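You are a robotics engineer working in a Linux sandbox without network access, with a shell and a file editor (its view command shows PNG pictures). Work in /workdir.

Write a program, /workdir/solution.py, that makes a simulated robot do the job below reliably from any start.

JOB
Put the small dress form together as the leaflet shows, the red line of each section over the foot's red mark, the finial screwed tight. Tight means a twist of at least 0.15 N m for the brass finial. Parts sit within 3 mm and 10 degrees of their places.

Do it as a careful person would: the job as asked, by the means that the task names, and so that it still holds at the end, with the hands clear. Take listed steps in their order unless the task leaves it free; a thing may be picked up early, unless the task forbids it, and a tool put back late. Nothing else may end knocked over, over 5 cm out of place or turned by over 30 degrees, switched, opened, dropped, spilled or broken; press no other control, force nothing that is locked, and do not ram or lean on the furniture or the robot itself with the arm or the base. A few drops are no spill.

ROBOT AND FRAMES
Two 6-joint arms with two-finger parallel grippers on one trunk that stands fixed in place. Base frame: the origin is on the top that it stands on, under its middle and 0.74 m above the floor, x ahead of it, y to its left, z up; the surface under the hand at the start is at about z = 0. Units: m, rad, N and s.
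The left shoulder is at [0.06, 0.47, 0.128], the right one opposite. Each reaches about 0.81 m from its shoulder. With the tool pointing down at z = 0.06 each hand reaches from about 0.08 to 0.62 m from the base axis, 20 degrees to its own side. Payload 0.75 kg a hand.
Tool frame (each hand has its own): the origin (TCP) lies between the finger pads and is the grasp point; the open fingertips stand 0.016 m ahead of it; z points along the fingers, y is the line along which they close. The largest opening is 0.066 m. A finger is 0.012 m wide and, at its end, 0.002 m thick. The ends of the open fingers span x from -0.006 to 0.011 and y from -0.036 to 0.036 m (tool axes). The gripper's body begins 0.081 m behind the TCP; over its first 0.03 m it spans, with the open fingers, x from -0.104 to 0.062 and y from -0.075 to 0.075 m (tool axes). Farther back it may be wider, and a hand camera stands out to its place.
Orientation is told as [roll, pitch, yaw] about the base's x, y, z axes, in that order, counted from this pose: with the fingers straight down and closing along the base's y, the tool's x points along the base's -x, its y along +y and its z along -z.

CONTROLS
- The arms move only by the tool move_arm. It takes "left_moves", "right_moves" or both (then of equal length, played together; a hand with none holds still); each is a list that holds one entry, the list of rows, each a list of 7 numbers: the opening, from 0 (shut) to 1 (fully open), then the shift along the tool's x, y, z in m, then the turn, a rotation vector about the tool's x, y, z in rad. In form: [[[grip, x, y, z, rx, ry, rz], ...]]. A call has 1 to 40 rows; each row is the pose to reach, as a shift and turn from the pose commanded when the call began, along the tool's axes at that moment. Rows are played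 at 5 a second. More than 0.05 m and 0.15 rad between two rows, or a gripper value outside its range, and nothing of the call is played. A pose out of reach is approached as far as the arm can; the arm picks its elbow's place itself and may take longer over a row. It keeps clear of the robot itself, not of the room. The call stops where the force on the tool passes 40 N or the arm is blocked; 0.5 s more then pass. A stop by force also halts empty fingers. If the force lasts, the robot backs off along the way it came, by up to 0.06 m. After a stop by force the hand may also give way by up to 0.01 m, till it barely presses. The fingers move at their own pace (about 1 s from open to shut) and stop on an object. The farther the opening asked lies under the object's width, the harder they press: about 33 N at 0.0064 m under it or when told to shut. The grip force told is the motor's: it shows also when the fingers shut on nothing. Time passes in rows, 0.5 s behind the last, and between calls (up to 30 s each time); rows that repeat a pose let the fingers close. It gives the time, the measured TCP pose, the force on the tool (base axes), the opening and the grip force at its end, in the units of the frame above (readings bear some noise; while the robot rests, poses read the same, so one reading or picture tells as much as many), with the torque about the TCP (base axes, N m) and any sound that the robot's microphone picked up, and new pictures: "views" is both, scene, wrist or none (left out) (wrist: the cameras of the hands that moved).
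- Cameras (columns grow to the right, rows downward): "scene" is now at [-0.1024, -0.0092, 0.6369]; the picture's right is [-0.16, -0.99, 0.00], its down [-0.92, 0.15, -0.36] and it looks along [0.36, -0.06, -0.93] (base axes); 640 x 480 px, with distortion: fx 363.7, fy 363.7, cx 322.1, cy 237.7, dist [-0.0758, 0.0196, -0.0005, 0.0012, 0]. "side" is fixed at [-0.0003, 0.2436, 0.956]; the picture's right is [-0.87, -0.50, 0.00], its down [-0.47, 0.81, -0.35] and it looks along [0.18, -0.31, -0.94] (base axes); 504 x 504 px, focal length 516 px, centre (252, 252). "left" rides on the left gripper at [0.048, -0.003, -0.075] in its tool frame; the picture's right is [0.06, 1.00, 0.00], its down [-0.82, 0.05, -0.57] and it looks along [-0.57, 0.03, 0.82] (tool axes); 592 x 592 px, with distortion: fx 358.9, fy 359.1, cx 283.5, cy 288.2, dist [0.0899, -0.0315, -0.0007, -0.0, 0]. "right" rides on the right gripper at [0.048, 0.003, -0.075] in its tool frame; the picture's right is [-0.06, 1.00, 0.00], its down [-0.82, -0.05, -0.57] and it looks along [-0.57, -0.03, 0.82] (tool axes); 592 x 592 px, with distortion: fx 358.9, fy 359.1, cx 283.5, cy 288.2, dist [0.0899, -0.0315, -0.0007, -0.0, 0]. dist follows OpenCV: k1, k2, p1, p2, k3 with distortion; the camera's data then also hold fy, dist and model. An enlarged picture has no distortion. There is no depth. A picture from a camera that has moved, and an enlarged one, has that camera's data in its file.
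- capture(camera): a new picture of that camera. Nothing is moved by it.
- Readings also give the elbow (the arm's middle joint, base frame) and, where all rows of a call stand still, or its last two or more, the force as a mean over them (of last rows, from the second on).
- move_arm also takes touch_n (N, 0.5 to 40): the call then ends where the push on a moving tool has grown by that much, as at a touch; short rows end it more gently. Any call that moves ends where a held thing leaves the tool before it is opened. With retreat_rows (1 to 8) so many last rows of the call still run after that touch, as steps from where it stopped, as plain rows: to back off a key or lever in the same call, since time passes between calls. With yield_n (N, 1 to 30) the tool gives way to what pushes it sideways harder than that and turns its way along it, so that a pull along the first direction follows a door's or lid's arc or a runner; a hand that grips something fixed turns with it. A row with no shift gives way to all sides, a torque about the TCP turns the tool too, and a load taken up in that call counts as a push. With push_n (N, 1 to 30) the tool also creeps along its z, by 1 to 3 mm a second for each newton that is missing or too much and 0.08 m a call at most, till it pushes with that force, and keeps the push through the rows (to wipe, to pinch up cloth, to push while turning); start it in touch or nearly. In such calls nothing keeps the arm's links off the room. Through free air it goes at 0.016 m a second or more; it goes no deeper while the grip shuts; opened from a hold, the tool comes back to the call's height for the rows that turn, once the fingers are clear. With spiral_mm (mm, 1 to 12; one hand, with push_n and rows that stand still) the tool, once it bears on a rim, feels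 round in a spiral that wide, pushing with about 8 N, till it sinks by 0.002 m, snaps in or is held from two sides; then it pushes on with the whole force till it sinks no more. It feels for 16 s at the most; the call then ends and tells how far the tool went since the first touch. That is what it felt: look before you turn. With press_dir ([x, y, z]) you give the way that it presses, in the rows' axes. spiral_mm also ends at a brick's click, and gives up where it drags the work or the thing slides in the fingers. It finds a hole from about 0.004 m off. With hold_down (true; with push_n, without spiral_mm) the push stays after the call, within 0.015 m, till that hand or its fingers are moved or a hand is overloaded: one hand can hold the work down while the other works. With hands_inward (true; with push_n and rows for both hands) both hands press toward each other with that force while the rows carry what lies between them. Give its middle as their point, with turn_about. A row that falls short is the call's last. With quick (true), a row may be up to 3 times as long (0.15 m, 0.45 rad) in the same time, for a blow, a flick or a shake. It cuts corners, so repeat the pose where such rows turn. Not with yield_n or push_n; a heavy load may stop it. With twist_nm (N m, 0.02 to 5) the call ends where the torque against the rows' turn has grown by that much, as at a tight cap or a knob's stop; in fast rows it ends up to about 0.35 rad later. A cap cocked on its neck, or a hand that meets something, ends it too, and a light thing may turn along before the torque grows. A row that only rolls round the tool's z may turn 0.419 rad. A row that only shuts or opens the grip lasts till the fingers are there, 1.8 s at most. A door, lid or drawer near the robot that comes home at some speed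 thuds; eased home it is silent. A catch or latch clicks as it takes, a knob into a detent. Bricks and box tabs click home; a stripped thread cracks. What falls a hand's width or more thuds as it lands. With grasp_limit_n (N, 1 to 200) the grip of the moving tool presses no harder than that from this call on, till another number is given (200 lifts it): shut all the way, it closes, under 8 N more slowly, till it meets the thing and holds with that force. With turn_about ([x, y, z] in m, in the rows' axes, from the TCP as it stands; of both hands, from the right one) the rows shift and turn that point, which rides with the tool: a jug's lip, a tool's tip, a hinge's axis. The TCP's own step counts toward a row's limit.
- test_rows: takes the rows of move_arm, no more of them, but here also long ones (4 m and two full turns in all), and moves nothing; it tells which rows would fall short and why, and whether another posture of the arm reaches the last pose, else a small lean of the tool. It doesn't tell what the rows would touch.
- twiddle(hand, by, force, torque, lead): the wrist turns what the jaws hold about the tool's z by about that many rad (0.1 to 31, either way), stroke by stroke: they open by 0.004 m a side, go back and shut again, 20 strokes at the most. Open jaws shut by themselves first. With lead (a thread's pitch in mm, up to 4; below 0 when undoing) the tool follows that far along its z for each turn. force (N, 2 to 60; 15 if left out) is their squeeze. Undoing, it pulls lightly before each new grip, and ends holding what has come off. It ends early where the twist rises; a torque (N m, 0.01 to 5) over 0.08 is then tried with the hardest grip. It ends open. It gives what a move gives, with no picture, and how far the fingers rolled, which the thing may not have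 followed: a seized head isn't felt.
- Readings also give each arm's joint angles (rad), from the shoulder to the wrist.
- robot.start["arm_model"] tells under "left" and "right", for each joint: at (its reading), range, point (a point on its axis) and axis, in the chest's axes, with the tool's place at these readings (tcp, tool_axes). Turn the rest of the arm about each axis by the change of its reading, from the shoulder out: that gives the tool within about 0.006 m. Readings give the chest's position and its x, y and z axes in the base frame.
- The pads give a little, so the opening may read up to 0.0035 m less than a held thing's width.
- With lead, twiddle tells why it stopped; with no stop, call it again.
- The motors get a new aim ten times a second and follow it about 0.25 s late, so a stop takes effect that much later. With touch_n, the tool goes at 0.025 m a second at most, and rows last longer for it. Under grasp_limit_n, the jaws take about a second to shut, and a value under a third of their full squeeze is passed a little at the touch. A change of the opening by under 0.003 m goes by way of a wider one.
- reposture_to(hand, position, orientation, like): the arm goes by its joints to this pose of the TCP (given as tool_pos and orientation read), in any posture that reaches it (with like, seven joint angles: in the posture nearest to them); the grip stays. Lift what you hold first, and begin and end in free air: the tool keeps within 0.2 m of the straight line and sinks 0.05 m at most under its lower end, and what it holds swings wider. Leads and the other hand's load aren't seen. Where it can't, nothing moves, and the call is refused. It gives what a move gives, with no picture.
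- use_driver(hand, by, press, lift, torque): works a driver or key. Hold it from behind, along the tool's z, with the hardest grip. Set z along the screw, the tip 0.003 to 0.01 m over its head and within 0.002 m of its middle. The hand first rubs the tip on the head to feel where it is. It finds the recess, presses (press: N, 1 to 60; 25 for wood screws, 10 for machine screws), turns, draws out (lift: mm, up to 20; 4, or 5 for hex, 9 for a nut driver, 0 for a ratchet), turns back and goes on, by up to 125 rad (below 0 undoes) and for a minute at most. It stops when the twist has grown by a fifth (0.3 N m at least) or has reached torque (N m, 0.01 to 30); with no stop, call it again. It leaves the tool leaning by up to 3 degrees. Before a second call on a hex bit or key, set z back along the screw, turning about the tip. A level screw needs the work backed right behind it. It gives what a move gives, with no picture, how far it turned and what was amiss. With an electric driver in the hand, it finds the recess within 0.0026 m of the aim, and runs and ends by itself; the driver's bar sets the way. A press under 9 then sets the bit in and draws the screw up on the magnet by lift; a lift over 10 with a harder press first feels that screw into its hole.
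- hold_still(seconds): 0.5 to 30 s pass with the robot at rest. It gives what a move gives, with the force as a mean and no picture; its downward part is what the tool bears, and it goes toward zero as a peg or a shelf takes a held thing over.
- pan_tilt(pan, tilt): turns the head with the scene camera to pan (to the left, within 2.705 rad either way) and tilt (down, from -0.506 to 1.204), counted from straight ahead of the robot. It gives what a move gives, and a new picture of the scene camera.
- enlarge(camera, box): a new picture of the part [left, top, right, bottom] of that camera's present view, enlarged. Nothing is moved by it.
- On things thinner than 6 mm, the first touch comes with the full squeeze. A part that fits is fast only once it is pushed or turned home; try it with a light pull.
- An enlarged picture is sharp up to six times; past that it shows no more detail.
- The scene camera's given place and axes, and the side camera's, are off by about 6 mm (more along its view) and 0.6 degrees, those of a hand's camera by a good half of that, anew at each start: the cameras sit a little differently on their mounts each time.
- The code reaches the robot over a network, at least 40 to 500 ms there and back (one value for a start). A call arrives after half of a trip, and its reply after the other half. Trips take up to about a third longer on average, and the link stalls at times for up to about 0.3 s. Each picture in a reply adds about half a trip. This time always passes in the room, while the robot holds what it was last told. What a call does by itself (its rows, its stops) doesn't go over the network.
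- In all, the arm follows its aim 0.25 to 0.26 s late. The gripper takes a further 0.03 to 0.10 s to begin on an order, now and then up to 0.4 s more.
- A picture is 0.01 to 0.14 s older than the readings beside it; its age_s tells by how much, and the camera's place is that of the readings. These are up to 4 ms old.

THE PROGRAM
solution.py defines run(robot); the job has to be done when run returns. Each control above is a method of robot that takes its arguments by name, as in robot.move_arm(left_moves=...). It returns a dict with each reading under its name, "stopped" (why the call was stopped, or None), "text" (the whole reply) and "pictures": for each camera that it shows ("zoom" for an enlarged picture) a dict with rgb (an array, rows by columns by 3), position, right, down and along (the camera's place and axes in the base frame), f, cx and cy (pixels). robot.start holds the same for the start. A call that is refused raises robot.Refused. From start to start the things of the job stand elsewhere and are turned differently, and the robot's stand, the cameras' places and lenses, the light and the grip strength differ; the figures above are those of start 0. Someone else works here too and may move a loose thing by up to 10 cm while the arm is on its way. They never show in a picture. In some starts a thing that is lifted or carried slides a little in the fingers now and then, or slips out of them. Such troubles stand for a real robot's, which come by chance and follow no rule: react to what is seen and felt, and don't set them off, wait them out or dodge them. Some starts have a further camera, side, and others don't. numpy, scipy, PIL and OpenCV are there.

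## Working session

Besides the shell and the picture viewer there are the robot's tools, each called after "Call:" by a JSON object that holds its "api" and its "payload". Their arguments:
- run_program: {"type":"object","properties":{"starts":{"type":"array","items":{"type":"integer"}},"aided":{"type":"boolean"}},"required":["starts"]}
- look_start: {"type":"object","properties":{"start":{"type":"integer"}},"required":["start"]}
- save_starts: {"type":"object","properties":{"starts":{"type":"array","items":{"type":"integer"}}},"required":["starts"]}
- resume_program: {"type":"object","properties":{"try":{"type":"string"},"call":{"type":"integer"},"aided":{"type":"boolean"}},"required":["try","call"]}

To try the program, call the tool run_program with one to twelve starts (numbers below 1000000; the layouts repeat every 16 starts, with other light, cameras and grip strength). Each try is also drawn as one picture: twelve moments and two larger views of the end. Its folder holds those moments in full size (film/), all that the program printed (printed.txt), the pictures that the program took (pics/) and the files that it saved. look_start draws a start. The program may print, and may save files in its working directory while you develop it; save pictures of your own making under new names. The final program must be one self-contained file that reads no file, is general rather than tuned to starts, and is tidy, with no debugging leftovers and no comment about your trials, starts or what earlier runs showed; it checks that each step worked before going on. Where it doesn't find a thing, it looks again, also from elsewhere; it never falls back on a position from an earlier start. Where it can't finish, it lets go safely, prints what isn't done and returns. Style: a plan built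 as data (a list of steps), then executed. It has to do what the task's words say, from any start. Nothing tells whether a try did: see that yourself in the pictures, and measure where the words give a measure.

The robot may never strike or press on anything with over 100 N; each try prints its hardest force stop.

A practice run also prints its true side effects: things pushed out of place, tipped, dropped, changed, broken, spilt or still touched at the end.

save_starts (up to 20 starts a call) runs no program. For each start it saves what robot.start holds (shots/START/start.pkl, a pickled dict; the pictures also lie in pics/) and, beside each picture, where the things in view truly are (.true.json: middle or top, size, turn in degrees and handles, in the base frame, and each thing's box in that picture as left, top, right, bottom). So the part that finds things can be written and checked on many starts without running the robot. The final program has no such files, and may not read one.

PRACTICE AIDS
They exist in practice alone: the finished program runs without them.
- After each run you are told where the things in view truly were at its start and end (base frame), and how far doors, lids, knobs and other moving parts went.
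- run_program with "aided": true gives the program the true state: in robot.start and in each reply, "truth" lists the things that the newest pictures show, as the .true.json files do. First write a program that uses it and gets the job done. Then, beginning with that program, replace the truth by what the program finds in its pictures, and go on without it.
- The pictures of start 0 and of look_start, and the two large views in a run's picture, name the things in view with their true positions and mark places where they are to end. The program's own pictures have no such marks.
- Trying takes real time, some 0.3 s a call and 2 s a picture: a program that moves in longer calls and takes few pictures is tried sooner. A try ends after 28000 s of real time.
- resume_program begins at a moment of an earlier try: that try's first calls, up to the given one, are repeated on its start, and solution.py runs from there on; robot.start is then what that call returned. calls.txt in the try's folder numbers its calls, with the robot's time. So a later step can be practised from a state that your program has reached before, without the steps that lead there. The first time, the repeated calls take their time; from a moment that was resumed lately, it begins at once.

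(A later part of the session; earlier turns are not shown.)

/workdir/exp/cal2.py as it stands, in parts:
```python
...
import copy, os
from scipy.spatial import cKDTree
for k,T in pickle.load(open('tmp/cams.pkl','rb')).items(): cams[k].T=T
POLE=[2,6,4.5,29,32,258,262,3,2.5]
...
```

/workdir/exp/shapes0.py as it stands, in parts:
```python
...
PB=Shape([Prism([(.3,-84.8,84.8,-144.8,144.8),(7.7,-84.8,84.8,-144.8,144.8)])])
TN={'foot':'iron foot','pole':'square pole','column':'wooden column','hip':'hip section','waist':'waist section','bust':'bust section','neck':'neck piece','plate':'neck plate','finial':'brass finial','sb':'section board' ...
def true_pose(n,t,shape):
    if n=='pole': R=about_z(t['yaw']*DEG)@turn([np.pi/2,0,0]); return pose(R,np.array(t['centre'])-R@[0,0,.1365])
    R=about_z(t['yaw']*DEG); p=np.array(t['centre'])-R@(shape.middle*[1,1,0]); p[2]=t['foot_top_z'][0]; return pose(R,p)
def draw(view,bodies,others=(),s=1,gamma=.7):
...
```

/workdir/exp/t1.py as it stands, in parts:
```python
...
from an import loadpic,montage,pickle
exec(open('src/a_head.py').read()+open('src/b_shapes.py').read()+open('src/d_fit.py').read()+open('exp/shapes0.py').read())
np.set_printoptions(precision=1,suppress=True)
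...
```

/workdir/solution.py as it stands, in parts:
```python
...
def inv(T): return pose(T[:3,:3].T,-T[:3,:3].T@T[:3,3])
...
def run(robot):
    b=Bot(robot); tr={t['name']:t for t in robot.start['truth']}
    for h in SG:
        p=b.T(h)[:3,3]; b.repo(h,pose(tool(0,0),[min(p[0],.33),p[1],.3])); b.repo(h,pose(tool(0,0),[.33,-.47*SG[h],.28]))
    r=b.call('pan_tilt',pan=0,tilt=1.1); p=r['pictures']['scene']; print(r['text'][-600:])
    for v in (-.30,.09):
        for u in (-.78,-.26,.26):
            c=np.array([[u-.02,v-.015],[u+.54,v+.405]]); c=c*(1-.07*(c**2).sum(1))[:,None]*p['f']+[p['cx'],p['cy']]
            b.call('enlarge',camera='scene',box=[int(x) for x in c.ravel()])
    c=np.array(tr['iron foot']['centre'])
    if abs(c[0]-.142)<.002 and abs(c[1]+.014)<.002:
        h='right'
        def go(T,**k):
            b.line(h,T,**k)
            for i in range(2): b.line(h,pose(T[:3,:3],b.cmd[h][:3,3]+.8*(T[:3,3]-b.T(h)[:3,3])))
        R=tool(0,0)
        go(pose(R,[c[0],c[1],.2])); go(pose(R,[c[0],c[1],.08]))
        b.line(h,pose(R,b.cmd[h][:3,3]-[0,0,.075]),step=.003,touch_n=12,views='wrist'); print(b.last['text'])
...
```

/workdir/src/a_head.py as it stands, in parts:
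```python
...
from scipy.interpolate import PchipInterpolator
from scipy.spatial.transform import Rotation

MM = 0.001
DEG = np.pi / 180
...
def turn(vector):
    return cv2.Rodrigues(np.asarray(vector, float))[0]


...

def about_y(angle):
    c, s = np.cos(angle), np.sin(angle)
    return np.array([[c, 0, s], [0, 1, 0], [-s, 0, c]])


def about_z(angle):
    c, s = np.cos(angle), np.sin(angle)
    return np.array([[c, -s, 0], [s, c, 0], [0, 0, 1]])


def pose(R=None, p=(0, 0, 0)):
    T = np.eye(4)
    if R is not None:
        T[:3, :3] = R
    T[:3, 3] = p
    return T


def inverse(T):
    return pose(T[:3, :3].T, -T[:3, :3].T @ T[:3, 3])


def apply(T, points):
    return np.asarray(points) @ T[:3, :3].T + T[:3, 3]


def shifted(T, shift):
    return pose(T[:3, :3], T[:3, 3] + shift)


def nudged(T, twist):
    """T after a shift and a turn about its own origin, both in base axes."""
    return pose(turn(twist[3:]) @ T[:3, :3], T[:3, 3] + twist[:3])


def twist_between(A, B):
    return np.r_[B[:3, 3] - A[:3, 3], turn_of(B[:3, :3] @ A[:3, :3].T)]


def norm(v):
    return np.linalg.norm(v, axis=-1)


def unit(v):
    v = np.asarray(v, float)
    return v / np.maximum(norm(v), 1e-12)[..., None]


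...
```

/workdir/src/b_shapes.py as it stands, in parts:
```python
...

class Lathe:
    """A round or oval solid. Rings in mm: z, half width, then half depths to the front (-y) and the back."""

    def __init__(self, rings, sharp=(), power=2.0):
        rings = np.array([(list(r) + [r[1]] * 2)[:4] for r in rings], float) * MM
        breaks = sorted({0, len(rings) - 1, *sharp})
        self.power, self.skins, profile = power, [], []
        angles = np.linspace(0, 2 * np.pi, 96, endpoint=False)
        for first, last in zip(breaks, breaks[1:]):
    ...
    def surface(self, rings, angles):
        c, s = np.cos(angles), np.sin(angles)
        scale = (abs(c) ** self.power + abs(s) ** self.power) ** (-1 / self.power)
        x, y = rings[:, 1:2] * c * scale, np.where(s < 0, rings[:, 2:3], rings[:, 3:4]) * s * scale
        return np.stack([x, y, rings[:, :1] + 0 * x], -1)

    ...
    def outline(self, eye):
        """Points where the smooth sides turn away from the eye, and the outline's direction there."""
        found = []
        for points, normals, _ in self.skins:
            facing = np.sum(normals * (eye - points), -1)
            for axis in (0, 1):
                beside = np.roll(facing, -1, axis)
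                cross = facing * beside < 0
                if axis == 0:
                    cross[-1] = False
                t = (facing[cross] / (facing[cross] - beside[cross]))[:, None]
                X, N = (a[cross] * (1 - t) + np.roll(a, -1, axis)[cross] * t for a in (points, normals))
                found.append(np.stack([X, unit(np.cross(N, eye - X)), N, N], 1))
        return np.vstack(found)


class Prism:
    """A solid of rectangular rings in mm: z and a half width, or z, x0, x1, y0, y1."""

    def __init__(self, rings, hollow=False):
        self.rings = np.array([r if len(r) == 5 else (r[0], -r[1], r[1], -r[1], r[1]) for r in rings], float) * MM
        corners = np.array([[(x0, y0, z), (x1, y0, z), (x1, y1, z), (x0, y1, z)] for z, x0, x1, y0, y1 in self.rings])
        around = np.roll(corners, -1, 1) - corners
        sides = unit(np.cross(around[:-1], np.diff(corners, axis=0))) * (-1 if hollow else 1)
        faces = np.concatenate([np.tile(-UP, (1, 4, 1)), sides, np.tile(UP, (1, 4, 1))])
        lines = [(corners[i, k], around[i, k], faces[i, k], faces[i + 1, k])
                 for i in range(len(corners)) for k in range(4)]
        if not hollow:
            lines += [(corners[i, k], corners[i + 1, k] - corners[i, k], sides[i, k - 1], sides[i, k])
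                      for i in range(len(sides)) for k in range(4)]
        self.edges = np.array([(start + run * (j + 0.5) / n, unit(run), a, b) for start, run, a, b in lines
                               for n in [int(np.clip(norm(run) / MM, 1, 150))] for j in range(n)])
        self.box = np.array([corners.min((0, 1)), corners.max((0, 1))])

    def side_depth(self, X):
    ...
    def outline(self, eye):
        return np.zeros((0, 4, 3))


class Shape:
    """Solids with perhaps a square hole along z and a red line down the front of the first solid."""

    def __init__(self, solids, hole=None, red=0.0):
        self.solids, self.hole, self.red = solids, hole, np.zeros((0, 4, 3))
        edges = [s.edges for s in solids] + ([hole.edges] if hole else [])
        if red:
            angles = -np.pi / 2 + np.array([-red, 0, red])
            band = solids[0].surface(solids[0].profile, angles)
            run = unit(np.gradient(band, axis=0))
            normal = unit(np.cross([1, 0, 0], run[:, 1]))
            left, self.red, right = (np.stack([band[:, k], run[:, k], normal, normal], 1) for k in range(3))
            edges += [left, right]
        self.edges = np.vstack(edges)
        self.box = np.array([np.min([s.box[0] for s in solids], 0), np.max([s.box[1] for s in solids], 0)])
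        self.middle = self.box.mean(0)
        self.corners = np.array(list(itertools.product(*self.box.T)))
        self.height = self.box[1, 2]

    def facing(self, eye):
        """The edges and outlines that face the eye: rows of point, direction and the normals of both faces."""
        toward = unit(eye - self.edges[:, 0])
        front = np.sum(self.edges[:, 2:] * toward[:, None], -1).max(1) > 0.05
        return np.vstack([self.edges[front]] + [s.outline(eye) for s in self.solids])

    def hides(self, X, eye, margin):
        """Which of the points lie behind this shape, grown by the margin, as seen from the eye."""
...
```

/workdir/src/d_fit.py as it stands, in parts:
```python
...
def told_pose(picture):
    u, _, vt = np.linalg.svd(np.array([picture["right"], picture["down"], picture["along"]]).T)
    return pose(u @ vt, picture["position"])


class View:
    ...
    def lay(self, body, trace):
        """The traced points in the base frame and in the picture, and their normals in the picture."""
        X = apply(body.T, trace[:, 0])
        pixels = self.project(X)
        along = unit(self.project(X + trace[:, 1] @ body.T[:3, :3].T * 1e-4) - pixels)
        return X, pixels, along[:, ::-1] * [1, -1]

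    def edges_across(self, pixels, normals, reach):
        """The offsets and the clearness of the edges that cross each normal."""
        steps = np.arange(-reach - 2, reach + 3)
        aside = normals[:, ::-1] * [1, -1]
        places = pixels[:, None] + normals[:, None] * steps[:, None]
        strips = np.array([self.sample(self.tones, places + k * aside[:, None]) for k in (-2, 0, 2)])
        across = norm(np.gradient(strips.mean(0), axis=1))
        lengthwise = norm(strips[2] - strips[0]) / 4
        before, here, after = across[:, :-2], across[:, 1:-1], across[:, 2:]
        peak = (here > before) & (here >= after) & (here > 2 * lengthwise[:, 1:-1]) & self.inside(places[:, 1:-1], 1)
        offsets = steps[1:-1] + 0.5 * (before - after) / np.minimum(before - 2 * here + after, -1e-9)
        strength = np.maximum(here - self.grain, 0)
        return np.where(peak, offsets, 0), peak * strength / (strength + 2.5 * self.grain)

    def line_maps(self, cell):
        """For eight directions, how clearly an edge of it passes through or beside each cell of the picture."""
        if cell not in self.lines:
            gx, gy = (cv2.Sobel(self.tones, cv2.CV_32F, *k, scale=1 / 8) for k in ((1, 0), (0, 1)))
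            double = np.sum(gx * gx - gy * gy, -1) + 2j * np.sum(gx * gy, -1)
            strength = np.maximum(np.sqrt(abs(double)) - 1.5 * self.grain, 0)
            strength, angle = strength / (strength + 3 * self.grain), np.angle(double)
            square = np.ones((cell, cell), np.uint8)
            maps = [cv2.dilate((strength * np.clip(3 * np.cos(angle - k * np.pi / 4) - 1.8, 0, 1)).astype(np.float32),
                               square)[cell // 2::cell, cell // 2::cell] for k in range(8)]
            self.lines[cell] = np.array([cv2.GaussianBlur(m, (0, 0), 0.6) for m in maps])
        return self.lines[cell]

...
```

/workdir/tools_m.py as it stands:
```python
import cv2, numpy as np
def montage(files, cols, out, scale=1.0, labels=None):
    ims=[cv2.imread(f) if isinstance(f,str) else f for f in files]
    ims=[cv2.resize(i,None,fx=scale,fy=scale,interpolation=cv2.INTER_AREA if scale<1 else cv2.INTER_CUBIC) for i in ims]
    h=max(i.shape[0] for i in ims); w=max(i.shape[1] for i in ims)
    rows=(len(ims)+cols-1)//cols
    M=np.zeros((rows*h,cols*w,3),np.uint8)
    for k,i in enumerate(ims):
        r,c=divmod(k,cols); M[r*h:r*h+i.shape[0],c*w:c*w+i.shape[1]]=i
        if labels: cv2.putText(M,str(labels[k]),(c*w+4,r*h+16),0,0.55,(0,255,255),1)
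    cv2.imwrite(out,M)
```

View /workdir/tmp/m0.png

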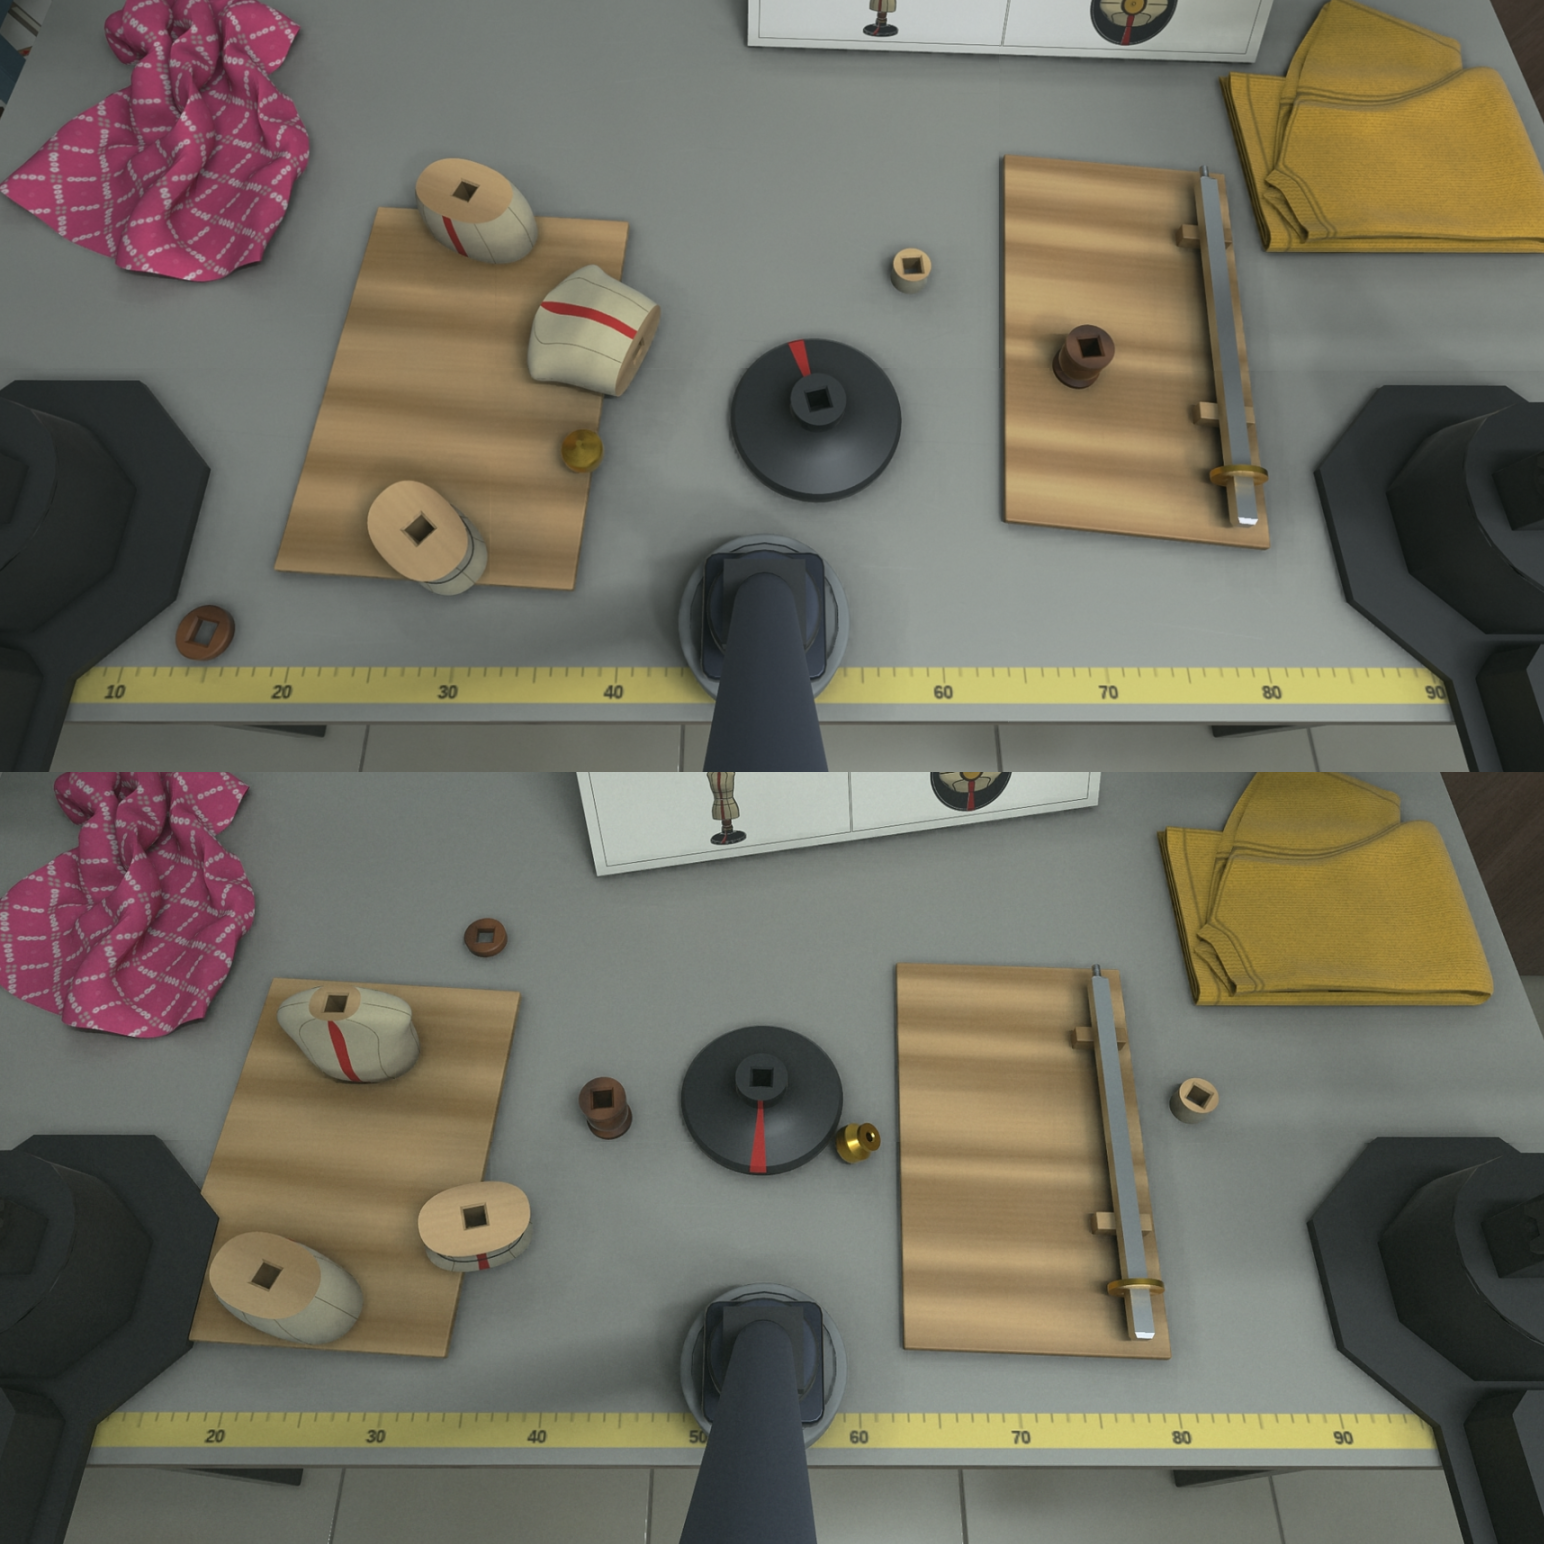

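```bash
cd /workdir && mkdir -p old && cp src/*.py old/ && git init -q . 2>/dev/null; rm src/d_fit.py && python - <<'E'
import re
s=open('src/a_head.py').read()
s=s.replace('''def about_y(angle):''','''def about_x(angle):
    c, s = np.cos(angle), np.sin(angle)
    return np.array([[1, 0, 0], [0, c, -s], [0, s, c]])


def about_y(angle):''')
s=s.replace("from scipy.spatial.transform import Rotation","from scipy.spatial import cKDTree\nfrom scipy.spatial.transform import Rotation")
s+='''

def lever(reach):
    """Carries a twist about one point over to a point that lies so far from it."""
    L = np.eye(6)
    L[:3, 3:] = np.cross(reach, np.eye(3))
    return L


def scatter(T, shift, tilt, about):
    """The covariance of T's twist, if it may shift along and turn about the axes of another pose."""
    G = lever(T[:3, 3] - about[:3, 3]) @ np.kron(np.eye(2), about[:3, :3])
    return G * np.r_[np.broadcast_to(shift, 3), np.broadcast_to(tilt, 3)] ** 2 @ G.T
'''
open('src/a_head.py','w').write(s)
s=open('src/b_shapes.py').read()
s=s.replace('''        return np.vstack(found)
''','''        return np.vstack(found)

    def cloud(self, spacing):
        """Points on the convex hull."""
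        z, sizes = self.profile[:, 0], self.profile[:, 1:]
        heights = np.linspace(z[0], z[-1], int(np.ptp(z) / MM) + 2)
        t = (heights[:, None, None] - z[:, None]) / (z - z[:, None] + 1e-12)
        chords = sizes[:, None] + t[..., None] * (sizes - sizes[:, None])
        hull = np.c_[heights, np.where((abs(t - 0.5) < 0.501)[..., None], chords, 0).max((1, 2))]
        ends = [hull[k] * [1, s, s, s] for k in (0, -1) for s in np.arange(0, 1, MM / hull[k, 1])]
        return thinned(self.surface(np.vstack([hull, ends]), np.arange(0, 2 * np.pi, 0.02)), spacing)
''')
s=s.replace('''        self.box = np.array([corners.min((0, 1)), corners.max((0, 1))])
''','''        self.corners, self.box = corners, np.array([corners.min((0, 1)), corners.max((0, 1))])
''')
s=s.replace('''        return np.zeros((0, 4, 3))

''','''        return np.zeros((0, 4, 3))

    def cloud(self, spacing):
        """Points on the faces."""
        c = self.corners
        sides = [(c[i, k - 1], c[i, k], c[i + 1, k], c[i + 1, k - 1]) for i in range(len(c) - 1) for k in range(4)]
        points = []
        for a, b, d, e in [c[0], c[-1], *sides]:
            u = np.linspace(0, 1, int(max(norm(b - a), norm(d - e)) / spacing) + 2)[:, None, None]
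            v = np.linspace(0, 1, int(norm(e - a) / spacing) + 2)[:, None]
            points.append(((a + u * (b - a)) * (1 - v) + (e + u * (d - e)) * v).reshape(-1, 3))
        return thinned(np.vstack(points), spacing / 2)

''',1)
s=s.replace('''class Lathe:''','''def thinned(points, spacing):
    points = points.reshape(-1, 3)
    return points[np.unique(np.round(points / spacing), axis=0, return_index=True)[1]]


class Lathe:''')
s=s.replace("def __init__(self, solids, hole=None, red=0.0):","def __init__(self, solids, hole=None, red=0.0, spacing=2.5 * MM):")
s=s.replace('''        self.height = self.box[1, 2]
''','''        self.height = self.box[1, 2]
        self.cloud = np.vstack([s.cloud(spacing) for s in solids])
''')
open('src/b_shapes.py','w').write(s)
E
cat > src/d_belief.py <<'E'


# ---------------------------------------------------------------- what is believed of all poses

class Frame:
    """A pose that rides on its parent's. Its unknowns are a twist in its own axes."""
    size = 6

    def __init__(self, local, parent=None):
        self.local, self.parent = local, parent

    @property
    def T(self):
        return self.local if self.parent is None else self.parent.T @ self.local

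    def slopes(self):
        return np.kron(np.eye(2), self.T[:3, :3])

    def nudge(self, step):
        self.local = self.local @ pose(turn(step[3:]), step[:3])


class Belief:
    """A Kalman filter over the errors of the arms and cameras and the poses of the things."""

    def __init__(self):
        self.slots, self.P = {}, np.zeros((0, 0))

    def add(self, frame, spreads=0.0):
        self.slots[frame] = slice(len(self.P), len(self.P) + frame.size)
        self.P = np.pad(self.P, (0, frame.size))
        self.P[self.slots[frame], self.slots[frame]] = np.eye(frame.size) * np.square(spreads)
        return frame

    def slopes(self, frame, seen_from=None):
        """How the frame's twist, or its twist relative to another frame, changes with the unknowns."""
        J, origin = np.zeros((6, len(self.P))), frame.T[:3, 3]
        for link, sign in ((frame, 1), (seen_from, -1)):
            while link:
                J[:, self.slots[link]] += sign * lever(origin - link.T[:3, 3]) @ link.slopes()
                link = link.parent
        return J

    def covariance(self, frame, seen_from=None):
        J = self.slopes(frame, seen_from)
        return J @ self.P @ J.T

    def doubt(self, frame, seen_from, point):
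        """The largest spread, in m, of a point of the frame relative to the other frame."""
        L = lever(frame.T[:3, :3] @ point)[:3]
        return np.sqrt(np.linalg.eigvalsh(L @ self.covariance(frame, seen_from) @ L.T)[-1])

    def loosen(self, frame, shift, tilt, about):
        own = frame.slopes()
        self.P[self.slots[frame], self.slots[frame]] += own.T @ scatter(frame.T, shift, tilt, about) @ own

    def fade(self, frame, kept):
        self.P[self.slots[frame]] *= kept
        self.P[:, self.slots[frame]] *= kept

    def put(self, frame, T, parent=None):
        """Forgets what was known of the frame, and sets its pose."""
        self.fade(frame, 0)
        frame.parent, frame.local = parent, T if parent is None else inverse(parent.T) @ T

    def attach(self, frame, parent):
        """Lets the frame ride on another parent from now on."""
        F, T = np.eye(len(self.P)), frame.T
        F[self.slots[frame]] = frame.slopes().T @ self.slopes(frame, parent)
        self.P = F @ self.P @ F.T
        frame.parent, frame.local = parent, T if parent is None else inverse(parent.T) @ T

    def fuse(self, frame, seen_from, T, weight):
        """Takes in that the frame lies at T, were the other frame right; the weight may be singular."""
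        relative = T if seen_from is None else inverse(seen_from.T) @ T
        moved = np.zeros(len(self.P))
        for _ in range(3):
            J = self.slopes(frame, seen_from)
            gain = self.P @ J.T @ np.linalg.solve(np.eye(6) + weight @ J @ self.P @ J.T, weight)
            miss = twist_between(frame.T, relative if seen_from is None else seen_from.T @ relative)
            step = gain @ (miss + J @ moved) - moved
            for link, slot in self.slots.items():
                link.nudge(step[slot])
            moved += step
        self.P = self.P - gain @ J @ self.P
        self.P = (self.P + self.P.T) / 2

    def pin(self, frame, seen_from, T, shift, tilt, about):
        """Takes in that the frame lies at T, to within these spreads along and about the axes of another pose."""
        G = np.linalg.inv(lever(frame.T[:3, 3] - about[:3, 3]) @ np.kron(np.eye(2), about[:3, :3]))
        self.fuse(frame, seen_from, T, G.T / np.r_[np.broadcast_to(shift, 3), np.broadcast_to(tilt, 3)] ** 2 @ G)
E
cat > src/e_fit.py <<'E'


# ---------------------------------------------------------------- fitting shapes to pictures

def told_pose(picture):
    u, _, vt = np.linalg.svd(np.array([picture["right"], picture["down"], picture["along"]]).T)
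    return pose(u @ vt, picture["position"])


def undistorted(picture):
    rgb = np.ascontiguousarray(picture["rgb"])
    if "dist" not in picture:
        return rgb
    lens, pinhole = (np.array([[picture["f"], 0, picture["cx"] - 0.5], [0, picture[fy], picture["cy"] - 0.5], [0, 0, 1]])
                     for fy in ("fy", "f"))
    maps = cv2.initUndistortRectifyMap(lens, np.array(picture["dist"]), None, pinhole, rgb.shape[1::-1], cv2.CV_32FC1)
    return cv2.remap(rgb, *maps, cv2.INTER_CUBIC, borderMode=cv2.BORDER_REPLICATE)


def stitched(tiles):
    """One picture from enlarged ones of a camera that stood still."""
    f = tiles[0]["f"]
    ends = np.array([(np.array([[0, 0], t["rgb"].shape[1::-1]]) - [t["cx"], t["cy"]]) * f / t["f"] for t in tiles])
    centre, size = -ends[:, 0].min(0) - 8, (np.ptp(ends, axis=(0, 1)) - 16).astype(int)
    rgb = np.zeros((size[1], size[0], 3), np.uint8)
    for border in (cv2.BORDER_REPLICATE, cv2.BORDER_TRANSPARENT):
        for tile in tiles:
            scale = f / tile["f"]
            warp = np.c_[np.eye(2) * scale, centre - 0.5 - scale * (np.array([tile["cx"], tile["cy"]]) - 0.5)]
            cv2.warpAffine(np.ascontiguousarray(tile["rgb"]), warp, tuple(size.tolist()), rgb, cv2.INTER_LINEAR, border)
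    return dict(tiles[0], rgb=rgb, cx=centre[0], cy=centre[1])


@dataclass
class Sighting:
    """A pose fitted to a picture, the weight of that, and the share of the traced points that lie on edges."""
    T: np.ndarray
    weight: np.ndarray
    share: float
    count: int


class View:
    """A picture and the frame of the camera that took it."""

    def __init__(self, picture, camera):
        self.camera, self.f, self.rgb = camera, picture["f"], undistorted(picture)
        self.centre = np.array([picture["cx"], picture["cy"]]) - 0.5
        self.size = np.array(self.rgb.shape[1::-1])
        r, g, b = np.moveaxis(np.log(cv2.GaussianBlur(self.rgb.astype(np.float32), (0, 0), 0.7) + 25), -1, 0)
        self.tones = np.dstack([(r + g + b) / 3, (r - g) * 1.5, (g - b) * 1.2])
        self.grain = 1.5 * np.median(norm(np.diff(self.tones[::4], axis=1))) + 0.002
        self.lines = {}

    @property
    def eye(self):
        return self.camera.T[:3, 3]

    def scale(self, X):
        """Pixels to the metre at this point."""
        return self.f / max(apply(inverse(self.camera.T), X)[2], 0.02)

    def project(self, X):
        Y = apply(inverse(self.camera.T), X)
        return self.f * Y[..., :2] / np.maximum(Y[..., 2:], 1e-3) + self.centre

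    def ray(self, pixel):
        flat = (np.asarray(pixel) - self.centre) / self.f
        return unit(np.concatenate([flat, np.ones_like(flat[..., :1])], -1) @ self.camera.T[:3, :3].T)

    def at_height(self, pixel, z):
        ray = self.ray(pixel)
        return self.eye + ray * (z - self.eye[2]) / ray[..., 2:]

    def inside(self, pixels, border=3):
        return np.all((pixels > border) & (pixels < self.size - 1 - border), -1)

    def sample(self, image, pixels):
        at = pixels.astype(np.float32).reshape(len(pixels), -1, 2)
        values = cv2.remap(image, at, None, cv2.INTER_LINEAR, borderMode=cv2.BORDER_REPLICATE)
        return values.reshape(pixels.shape[:-1] + image.shape[2:])

    def trace(self, shape, T, hiders=(), spacing=5):
        """Points and directions, in the shape's frame, of its edges that this picture should show."""
        rows = shape.facing(apply(inverse(T), self.eye))
        X = apply(T, rows[:, 0])
        pixels = self.project(X)
        along = self.project(X + rows[:, 1] @ T[:3, :3].T * MM) - pixels
        shown = np.flatnonzero(self.inside(pixels) & (norm(along) * norm(X - self.eye) > 0.15 * self.f * MM))
        shown = shown[in_sight(X[shown], self.eye, [(shape, T, -0.12 * MM), *hiders])]
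        cells = (pixels[shown] // spacing) @ [3, 30000] + np.arctan2(*along[shown].T) % np.pi // (np.pi / 3)
        return rows[shown[np.unique(cells, return_index=True)[1]], :2]

    def lay(self, T, trace):
        """The traced points in the base frame and in the picture, and their normals in the picture."""
        X = apply(T, trace[:, 0])
        pixels = self.project(X)
        along = unit(self.project(X + trace[:, 1] @ T[:3, :3].T * 1e-4) - pixels)
        return X, pixels, along[:, ::-1] * [1, -1]

    def edges_across(self, pixels, normals, reach):
        """The offsets and the clearness of the edges that cross each normal."""
        steps = np.arange(-reach - 2, reach + 3)
        aside = normals[:, ::-1] * [1, -1]
        places = pixels[:, None] + normals[:, None] * steps[:, None]
        strips = np.array([self.sample(self.tones, places + k * aside[:, None]) for k in (-2, 0, 2)])
        across = norm(np.gradient(strips.mean(0), axis=1))
        lengthwise = norm(strips[2] - strips[0]) / 4
        before, here, after = across[:, :-2], across[:, 1:-1], across[:, 2:]
        peak = (here > before) & (here >= after) & (here > 2 * lengthwise[:, 1:-1]) & self.inside(places[:, 1:-1], 1)
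        offsets = steps[1:-1] + 0.5 * (before - after) / np.minimum(before - 2 * here + after, -1e-9)
        strength = np.maximum(here - self.grain, 0)
        return np.where(peak, offsets, 0), peak * strength / (strength + 2.5 * self.grain)

    def line_maps(self, cell):
        """For eight directions, how clearly an edge of it passes through or beside each cell of the picture."""
        if cell not in self.lines:
            gx, gy = (cv2.Sobel(self.tones, cv2.CV_32F, *k, scale=1 / 8) for k in ((1, 0), (0, 1)))
            double = np.sum(gx * gx - gy * gy, -1) + 2j * np.sum(gx * gy, -1)
            strength = np.maximum(np.sqrt(abs(double)) - 1.5 * self.grain, 0)
            strength, angle = strength / (strength + 3 * self.grain), np.angle(double)
            square = np.ones((cell, cell), np.uint8)
            maps = [cv2.dilate((strength * np.clip(3 * np.cos(angle - k * np.pi / 4) - 1.8, 0, 1)).astype(np.float32),
                               square)[cell // 2::cell, cell // 2::cell] for k in range(8)]
            self.lines[cell] = np.pad([cv2.GaussianBlur(m, (0, 0), 0.6) for m in maps], ((0, 0), (60, 60), (60, 60)))
        return self.lines[cell]

    def slide(self, T, trace, reach, coarseness=0.9 * MM):
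        """The pose, shifted across the view by up to the reach, that lays the most points on edges, and its score."""
        X, pixels, normals = self.lay(T, trace[::len(trace) // 200 + 1])
        middle = X.mean(0)
        cell = int(np.clip(round(self.scale(middle) * coarseness), 2, 6))
        n = int(np.clip(reach * self.scale(middle) / cell, 1, 59))
        maps = self.line_maps(cell)
        kinds = np.round(np.arctan2(normals[:, 1], normals[:, 0]) * 8 / np.pi).astype(int) % 8
        spots = (np.clip(pixels + 0.5, 0, self.size - 1) // cell).astype(int) + 60
        score = sum(maps[k, y - n:y + n + 1, x - n:x + n + 1] for k, (x, y) in zip(kinds, spots)) / len(spots)
        gy, gx = np.mgrid[-n:n + 1, -n:n + 1]
        best = np.argmax(score * (1 - 0.1 * (gx ** 2 + gy ** 2) / n ** 2))
        ray = self.ray(self.project(middle) + cell * np.array([gx.flat[best], gy.flat[best]]))
        return shifted(T, self.eye + ray * norm(middle - self.eye) - middle), score.flat[best]

    def edge_terms(self, T, trace, spread):
        """The weight of the twist that would bring the traced points onto their likeliest edges, and its pull."""
        X, pixels, normals = self.lay(T, trace)
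        offsets, clearness = self.edges_across(pixels, normals, int(2.5 * spread) + 1)
        likely = clearness * np.exp(-0.5 * (offsets / spread) ** 2)
        misses, trust = offsets[np.arange(len(X)), likely.argmax(1)], likely.max(1) ** 2 / (likely.sum(1) + 0.05)
        R = self.camera.T[:3, :3]
        Y = (X - self.eye) @ R
        slope = np.c_[normals, -np.sum(normals * Y[:, :2], 1) / Y[:, 2]] * self.f / Y[:, 2:] @ R.T
        J = np.c_[slope, np.cross(X - T[:3, 3], slope)]
        noise = 0.4 + 0.15 * spread ** 2 + (0.15 * MM * self.f / Y[:, 2]) ** 2
        weighted = J.T * trust / noise * min(1, 60 / len(X))
        return weighted @ J, weighted @ misses

    def fit(self, shape, T, prior, covariance, hiders=(), spreads=(8, 5, 3, 2, 1.3, 1.3)):
        """Moves the shape from T till its edges lie on the picture's, held toward a prior pose."""
        for round_, spread in enumerate(spreads):
            if round_ % 2 == 0:
                trace = self.trace(shape, T, hiders)
            if len(trace) < 8:
                return Sighting(T, np.zeros((6, 6)), 0.0, 0)
            for _ in range(2):
                weight, pull = self.edge_terms(T, trace, spread)
                mix = np.eye(6) + covariance @ weight
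                T = nudged(T, np.linalg.solve(mix, covariance @ pull + twist_between(T, prior)))
        X, pixels, normals = self.lay(T, trace)
        offsets, clearness = self.edges_across(pixels, normals, 3)
        near = abs(offsets) < 0.8 + 0.2 * MM * self.scale(X.mean(0))
        return Sighting(T, weight, float(np.minimum(2 * clearness * near, 1).max(1).mean()), len(trace))


def in_sight(X, eye, hiders):
    """Which points none of the hiders (shape, pose, margin) hides from the eye."""
    clear = np.ones(len(X), bool)
    for shape, T, margin in hiders:
        local = inverse(T)
        clear[clear] = ~shape.hides(apply(local, X[clear]), apply(local, eye), margin)
    return clear
E
cat > src/c_things.py <<'E'


# ---------------------------------------------------------------- the things on the table
# Each has z up its axis from its underside, and its front (the red line) toward -y.

def bored(rings, sharp=(), power=2.0, red=0.0, floor=None):
    top = rings[-1][0]
    mouth = [(0, 7.9), (1.5, 6.4)] if floor is None else [(floor, 6.4)]
    return Shape([Lathe(rings, sharp, power)], Prism([*mouth, (top - 1.5, 6.4), (top, 7.9)], hollow=True), red)


SHAPES = {
    "foot": bored([(0, 57.7), (7.8, 58), (12, 55.1), (15.7, 38.1), (21.6, 21.8), (25.9, 17.9), (40, 18)],
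                  sharp=(1, 2, 5), red=0.1, floor=12),
    "pole": Shape([Prism([(0, 4.5), (3, 6), (258.2, 6), (261.8, 3.1)]), Lathe([(30, 17), (34, 17)]),
                   Lathe([(261.8, 2.9), (272.3, 2.9)])]),
    "column": bored([(0, 16), (3.8, 16), (7, 12.5), (12, 14.2), (18, 14.8), (24, 14.3), (29, 12.2), (32, 16), (36, 16)],
                    sharp=(1, 2, 6, 7)),
    "hip": bored([(0, 43.1, 26.7, 28.1), (9.9, 43.2, 26.5, 28.8), (19.8, 43.2, 26.5, 29), (29.7, 42, 26.2, 25.4),
                  (39.5, 39.4, 25.5, 23.3), (50, 35.1, 24.1, 23.6)], power=2.34, red=0.09),
    "waist": bored([(0, 35.1, 24.1, 23.5), (8.9, 31.6, 22.7, 19.8), (18.8, 29.6, 21.9, 19.9), (29.7, 31, 22.6, 20.7),
                    (42, 34.1, 24.9, 22.1)], power=2.34, red=0.09),
    "bust": bored([(0, 34.1, 24.9, 22), (9.9, 36, 29.1, 22.6), (21.8, 37.4, 32, 23.4), (33.6, 39, 30.3, 23.6),
                   (44.5, 41.5, 25.3, 22.7), (52.4, 45.1, 21, 19.7), (57.4, 44.4, 18.5, 18.2), (62.3, 39.5, 16.5, 16.7),
                   (66.3, 31.6, 15.3, 15.6), (71, 16.9, 14, 14.6)], power=2.34, red=0.09),
    "neck": bored([(0, 13.5), (10, 12.6), (20, 13.6)]),
    "plate": bored([(0, 15), (0.8, 15.9), (8, 16), (9, 15)], sharp=(1, 2)),
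    "finial": Shape([Lathe([(0, 9.7), (3, 10), (5.3, 8.1), (9, 11.4), (13, 13.4), (17, 13.1), (20, 13.2), (23, 10.3),
                            (26, 6), (30.4, 2.3)], sharp=(1, 2))]),
    "section board": Shape([Prism([(0.3, -95, 95, -135, 135), (7.8, -95, 95, -135, 135)])], spacing=3 * MM),
    "pole board": Shape([Prism([(0.3, -85, 85, -145, 145), (7.8, -85, 85, -145, 145)]),
                         *(Prism([(z, 42, 78, y - 6, y + 6) for z in (8, 22)]) for y in (-68, 68))], spacing=3 * MM),
    "leaflet": Shape([Prism([(0, -210, 210, -96, -93), (265, -210, 210, 20, 23)])], spacing=8 * MM),
}
E
cat > build.sh <<'E'
#!/bin/sh
cat src/*.py > solution.py
E
chmod +x build.sh
cat > exp/dev.py <<'E'
import sys,glob,json,pickle,time; sys.path.insert(0,'/workdir')
exec(compile(''.join(open(f).read() for f in sorted(glob.glob('/workdir/src/*.py'))),'/workdir/tmp/all.py','exec'))
open('/workdir/tmp/all.py','w').write(''.join(open(f).read() for f in sorted(glob.glob('/workdir/src/*.py'))))
from tools_m import montage
np.set_printoptions(precision=3,suppress=True,linewidth=200)
TN={'foot':'iron foot','pole':'square pole','column':'wooden column','hip':'hip section','waist':'waist section','bust':'bust section','neck':'neck piece','plate':'neck plate','finial':'brass finial','section board':'section board','pole board':'pole board','leaflet':'dress form leaflet'}
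def loadpic(f):
    p=json.load(open(f[:-4]+'.json')); p={k:(np.array(v) if isinstance(v,list) else v) for k,v in p.items()}
    p['rgb']=cv2.imread(f)[:,:,::-1].copy(); return p
def layout(k):
    T={}
    for f in glob.glob(f'/workdir/shots/{k%16}/pics/*.true.json'):
        for t in json.load(open(f))['things']: T[t['name']]=t
    return {n:T[TN[n]] for n in TN}
def true_pose(n,t):
    shape=SHAPES[n]
    if n=='pole': R=about_z(t['yaw']*DEG)@turn([np.pi/2,0,0]); return pose(R,np.array(t['centre'])-R@[0,0,.1365])
    R=about_z(t['yaw']*DEG); p=np.array(t['centre'])-R@(shape.middle*[1,1,0])*(n!='leaflet'); p[2]=t['foot_top_z'][0]; return pose(R,p)
def draw(view,items,hiders=(),s=1,gamma=.8,im=None):
    if im is None:
        im=(255*(view.rgb[:,:,::-1]/255.)**gamma).astype(np.uint8)
        if s!=1: im=cv2.resize(im,None,fx=s,fy=s,interpolation=cv2.INTER_CUBIC)
    for shape,T in items:
        t=view.trace(shape,T,[h for h in hiders if h[0] is not shape])
        if len(t):
            X,px,nr=view.lay(T,t); o,c=view.edges_across(px,nr,3); ok=((abs(o)<1.5)*c).max(1)>.2
            for p,k in zip(px,ok): cv2.circle(im,tuple(np.round(((p+.5)*s-.5)*8).astype(int).tolist()),6,(0,255,0) if k else (255,0,255),-1,cv2.LINE_AA,3)
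    return im
E
cat > exp/t3.py <<'E'
exec(open('exp/dev.py').read())
print({n:len(s.cloud) for n,s in SHAPES.items()})
ims=[]
for d in sorted(glob.glob('runs/007*')):
    k=int(d.split('start')[1]); L=layout(k)
    p=stitched([loadpic(f) for f in sorted(glob.glob(d+'/pics/*zoom.png'))]); B=Belief(); cam=B.add(Frame(told_pose(p)),[.007]*3+[.012]*3); v=View(p,cam)
    items=[]
    for n in ['foot','section board','pole board','pole','hip','waist','bust','column','neck','plate','finial']:
        if L[n]['tilt'] and n!='pole': continue
        f=B.add(Frame(true_pose(n,L[n]))); B.loosen(f,[.001,.001,.0004],[.002,.002,.01],pose(None,L[n]['centre']))
        C=B.covariance(f,cam); T,sc=v.slide(f.T,v.trace(SHAPES[n],f.T),3*B.doubt(f,cam,np.zeros(3))); s=v.fit(SHAPES[n],T,f.T,C)
        B.fuse(f,cam,s.T,s.weight); items.append((n,f))
    print(k,twist_between(told_pose(p),cam.T)*([1000]*3+[57.3]*3))
    img=cv2.GaussianBlur(v.rgb.astype(np.float32),(0,0),1); r,g,b=np.moveaxis(np.log(img+8),-1,0); col=np.dstack([(r+g+b)/3,r-g,g-b])
    tab=np.median(col[::5,::5].reshape(-1,3),0); print('  table',np.exp(tab[0]).round(),tab[1:])
    col-=tab
    def st(X): c=v.sample(col,v.project(X)); return ' '.join('%5.2f..%5.2f'%tuple(np.percentile(c[:,j],[15,85])) for j in range(3))
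    if k in (13,41,78):
      for n,f in items:
        c=SHAPES[n].cloud; top=c[(c[:,2]>c[:,2].max()-.0005)&(np.abs(c[:,:2]).max(1)>.0085)]
        print('  %-14s'%n,'all',st(apply(f.T,c[::3])),' | top',st(apply(f.T,top)) if len(top)>5 else '')
    if k in(13,21):
        pp=loadpic(sorted(glob.glob(d+'/pics/*scene.png'))[1]); v2=View(pp,cam)
        ims.append(draw(v2,[(SHAPES['leaflet'],true_pose('leaflet',L['leaflet']))],s=1.5)[:400,200:900])
        ims.append(draw(v,[(SHAPES[n],f.T) for n,f in items])[200:600,950:1650])
montage(ims,2,'tmp/m0.png')
E
python exp/t3.py
```

```text
{'foot': 4766, 'pole': 2645, 'column': 907, 'hip': 3252, 'waist': 2426, 'bust': 3680, 'neck': 498, 'plate': 417, 'finial': 536, 'section board': 12580, 'pole board': 12500, 'leaflet': 3618}
13 [-7.425 -1.963 -0.537  0.846  0.264  0.229]
  table 114.0 [0.019 0.061]
  foot           all -0.78..-0.34 -0.06..-0.03 -0.05..-0.00  | top -0.66..-0.57 -0.06..-0.05 -0.04..-0.03
  section board  all -0.14.. 0.10  0.16.. 0.20  0.23.. 0.30  | top -0.13.. 0.09  0.16.. 0.20  0.24.. 0.30
  pole board     all -0.22.. 0.22  0.12.. 0.20  0.22.. 0.29  | top -0.67.. 0.07 -0.03.. 0.17 -0.03.. 0.30
  pole           all -0.47.. 0.01 -0.03.. 0.17 -0.04.. 0.33  | top 
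  hip            all -0.13.. 0.14  0.05.. 0.16  0.09.. 0.24  | top -0.06.. 0.13  0.15.. 0.17  0.23.. 0.27
  bust           all -0.39.. 0.23  0.02.. 0.15  0.06.. 0.13  | top  0.06.. 0.21  0.11.. 0.18  0.17.. 0.24
  column         all -0.90..-0.35  0.03.. 0.27  0.04.. 0.22  | top -0.52..-0.35  0.20.. 0.29  0.11.. 0.20
  neck           all -0.58.. 0.25  0.10.. 0.18  0.16.. 0.25  | top  0.25.. 0.35  0.17.. 0.18  0.23.. 0.24
  plate          all -0.75..-0.52  0.09.. 0.34  0.07.. 0.30  | top -0.74..-0.56  0.23.. 0.35  0.18.. 0.32
  finial         all -0.55..-0.31  0.12.. 0.23  0.28.. 0.75  | top 
21 [-2.08   0.004  1.827 -0.506 -0.143 -0.054]
  table 121.0 [-0.038  0.038]
41 [-10.454  -4.962   9.773  -0.032   0.523   0.036]
  table 120.0 [-0.043  0.049]
  foot           all -0.79..-0.40 -0.07..-0.03 -0.05..-0.01  | top -0.67..-0.61 -0.06..-0.05 -0.05..-0.02
  section board  all -0.25.. 0.09  0.06.. 0.19  0.12.. 0.29  | top -0.23.. 0.09  0.06.. 0.19  0.11.. 0.29
  pole board     all -0.13.. 0.23  0.13.. 0.20  0.21.. 0.28  | top -0.60.. 0.13 -0.03.. 0.18 -0.05.. 0.28
  pole           all -0.37.. 0.14 -0.04.. 0.17 -0.05.. 0.31  | top 
  hip            all -0.18.. 0.11  0.04.. 0.17  0.09.. 0.25  | top -0.03.. 0.12  0.15.. 0.18  0.22.. 0.26
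  bust           all -0.35.. 0.16  0.04.. 0.16  0.10.. 0.21  | top -0.01.. 0.15  0.10.. 0.17  0.17.. 0.24
  column         all -0.77..-0.41  0.06.. 0.28  0.04.. 0.20  | top -0.59..-0.41  0.22.. 0.29  0.11.. 0.21
  neck           all -0.62.. 0.18  0.02.. 0.17  0.05.. 0.24  | top  0.17.. 0.27  0.16.. 0.17  0.22.. 0.24
  plate          all -0.68..-0.41  0.08.. 0.32  0.06.. 0.26  | top -0.64..-0.36  0.18.. 0.33  0.12.. 0.27
59 [-1.787 -3.145  5.432 -0.024  0.032 -0.201]
  table 140.0 [-0.015  0.069]
78 [-4.596 -6.207 -2.135 -0.515  0.508  0.125]
  table 140.0 [0.018 0.092]
  foot           all -0.77..-0.40 -0.07..-0.04 -0.05..-0.01  | top -0.66..-0.59 -0.07..-0.05 -0.05..-0.03
  section board  all -0.17.. 0.11  0.11.. 0.20  0.14.. 0.29  | top -0.17.. 0.11  0.11.. 0.20  0.14.. 0.30
  pole board     all -0.20.. 0.23  0.12.. 0.21  0.21.. 0.28  | top -0.63.. 0.02 -0.03.. 0.18 -0.05.. 0.29
  pole           all -0.40.. 0.06 -0.04.. 0.17 -0.05.. 0.32  | top 
  hip            all -0.15.. 0.16  0.04.. 0.18  0.08.. 0.24  | top -0.02.. 0.17  0.17.. 0.19  0.23.. 0.26
  waist          all -0.09.. 0.21  0.03.. 0.18  0.08.. 0.24  | top  0.05.. 0.21  0.17.. 0.19  0.22.. 0.24
  bust           all -0.25.. 0.17  0.04.. 0.16  0.09.. 0.21  | top -0.04.. 0.13  0.11.. 0.17  0.17.. 0.24
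  column         all -0.87..-0.34  0.04.. 0.24  0.03.. 0.18  | top -0.50..-0.37  0.19.. 0.27  0.11.. 0.19
  neck           all -0.53.. 0.23  0.01.. 0.18  0.06.. 0.24  | top  0.19.. 0.29  0.18.. 0.19  0.22.. 0.24
  finial         all -0.55..-0.26  0.16.. 0.29  0.42.. 0.75  | top 
83 [-4.817 -6.266  3.07  -0.159  0.011 -0.311]
  table 123.0 [0.018 0.073]
```

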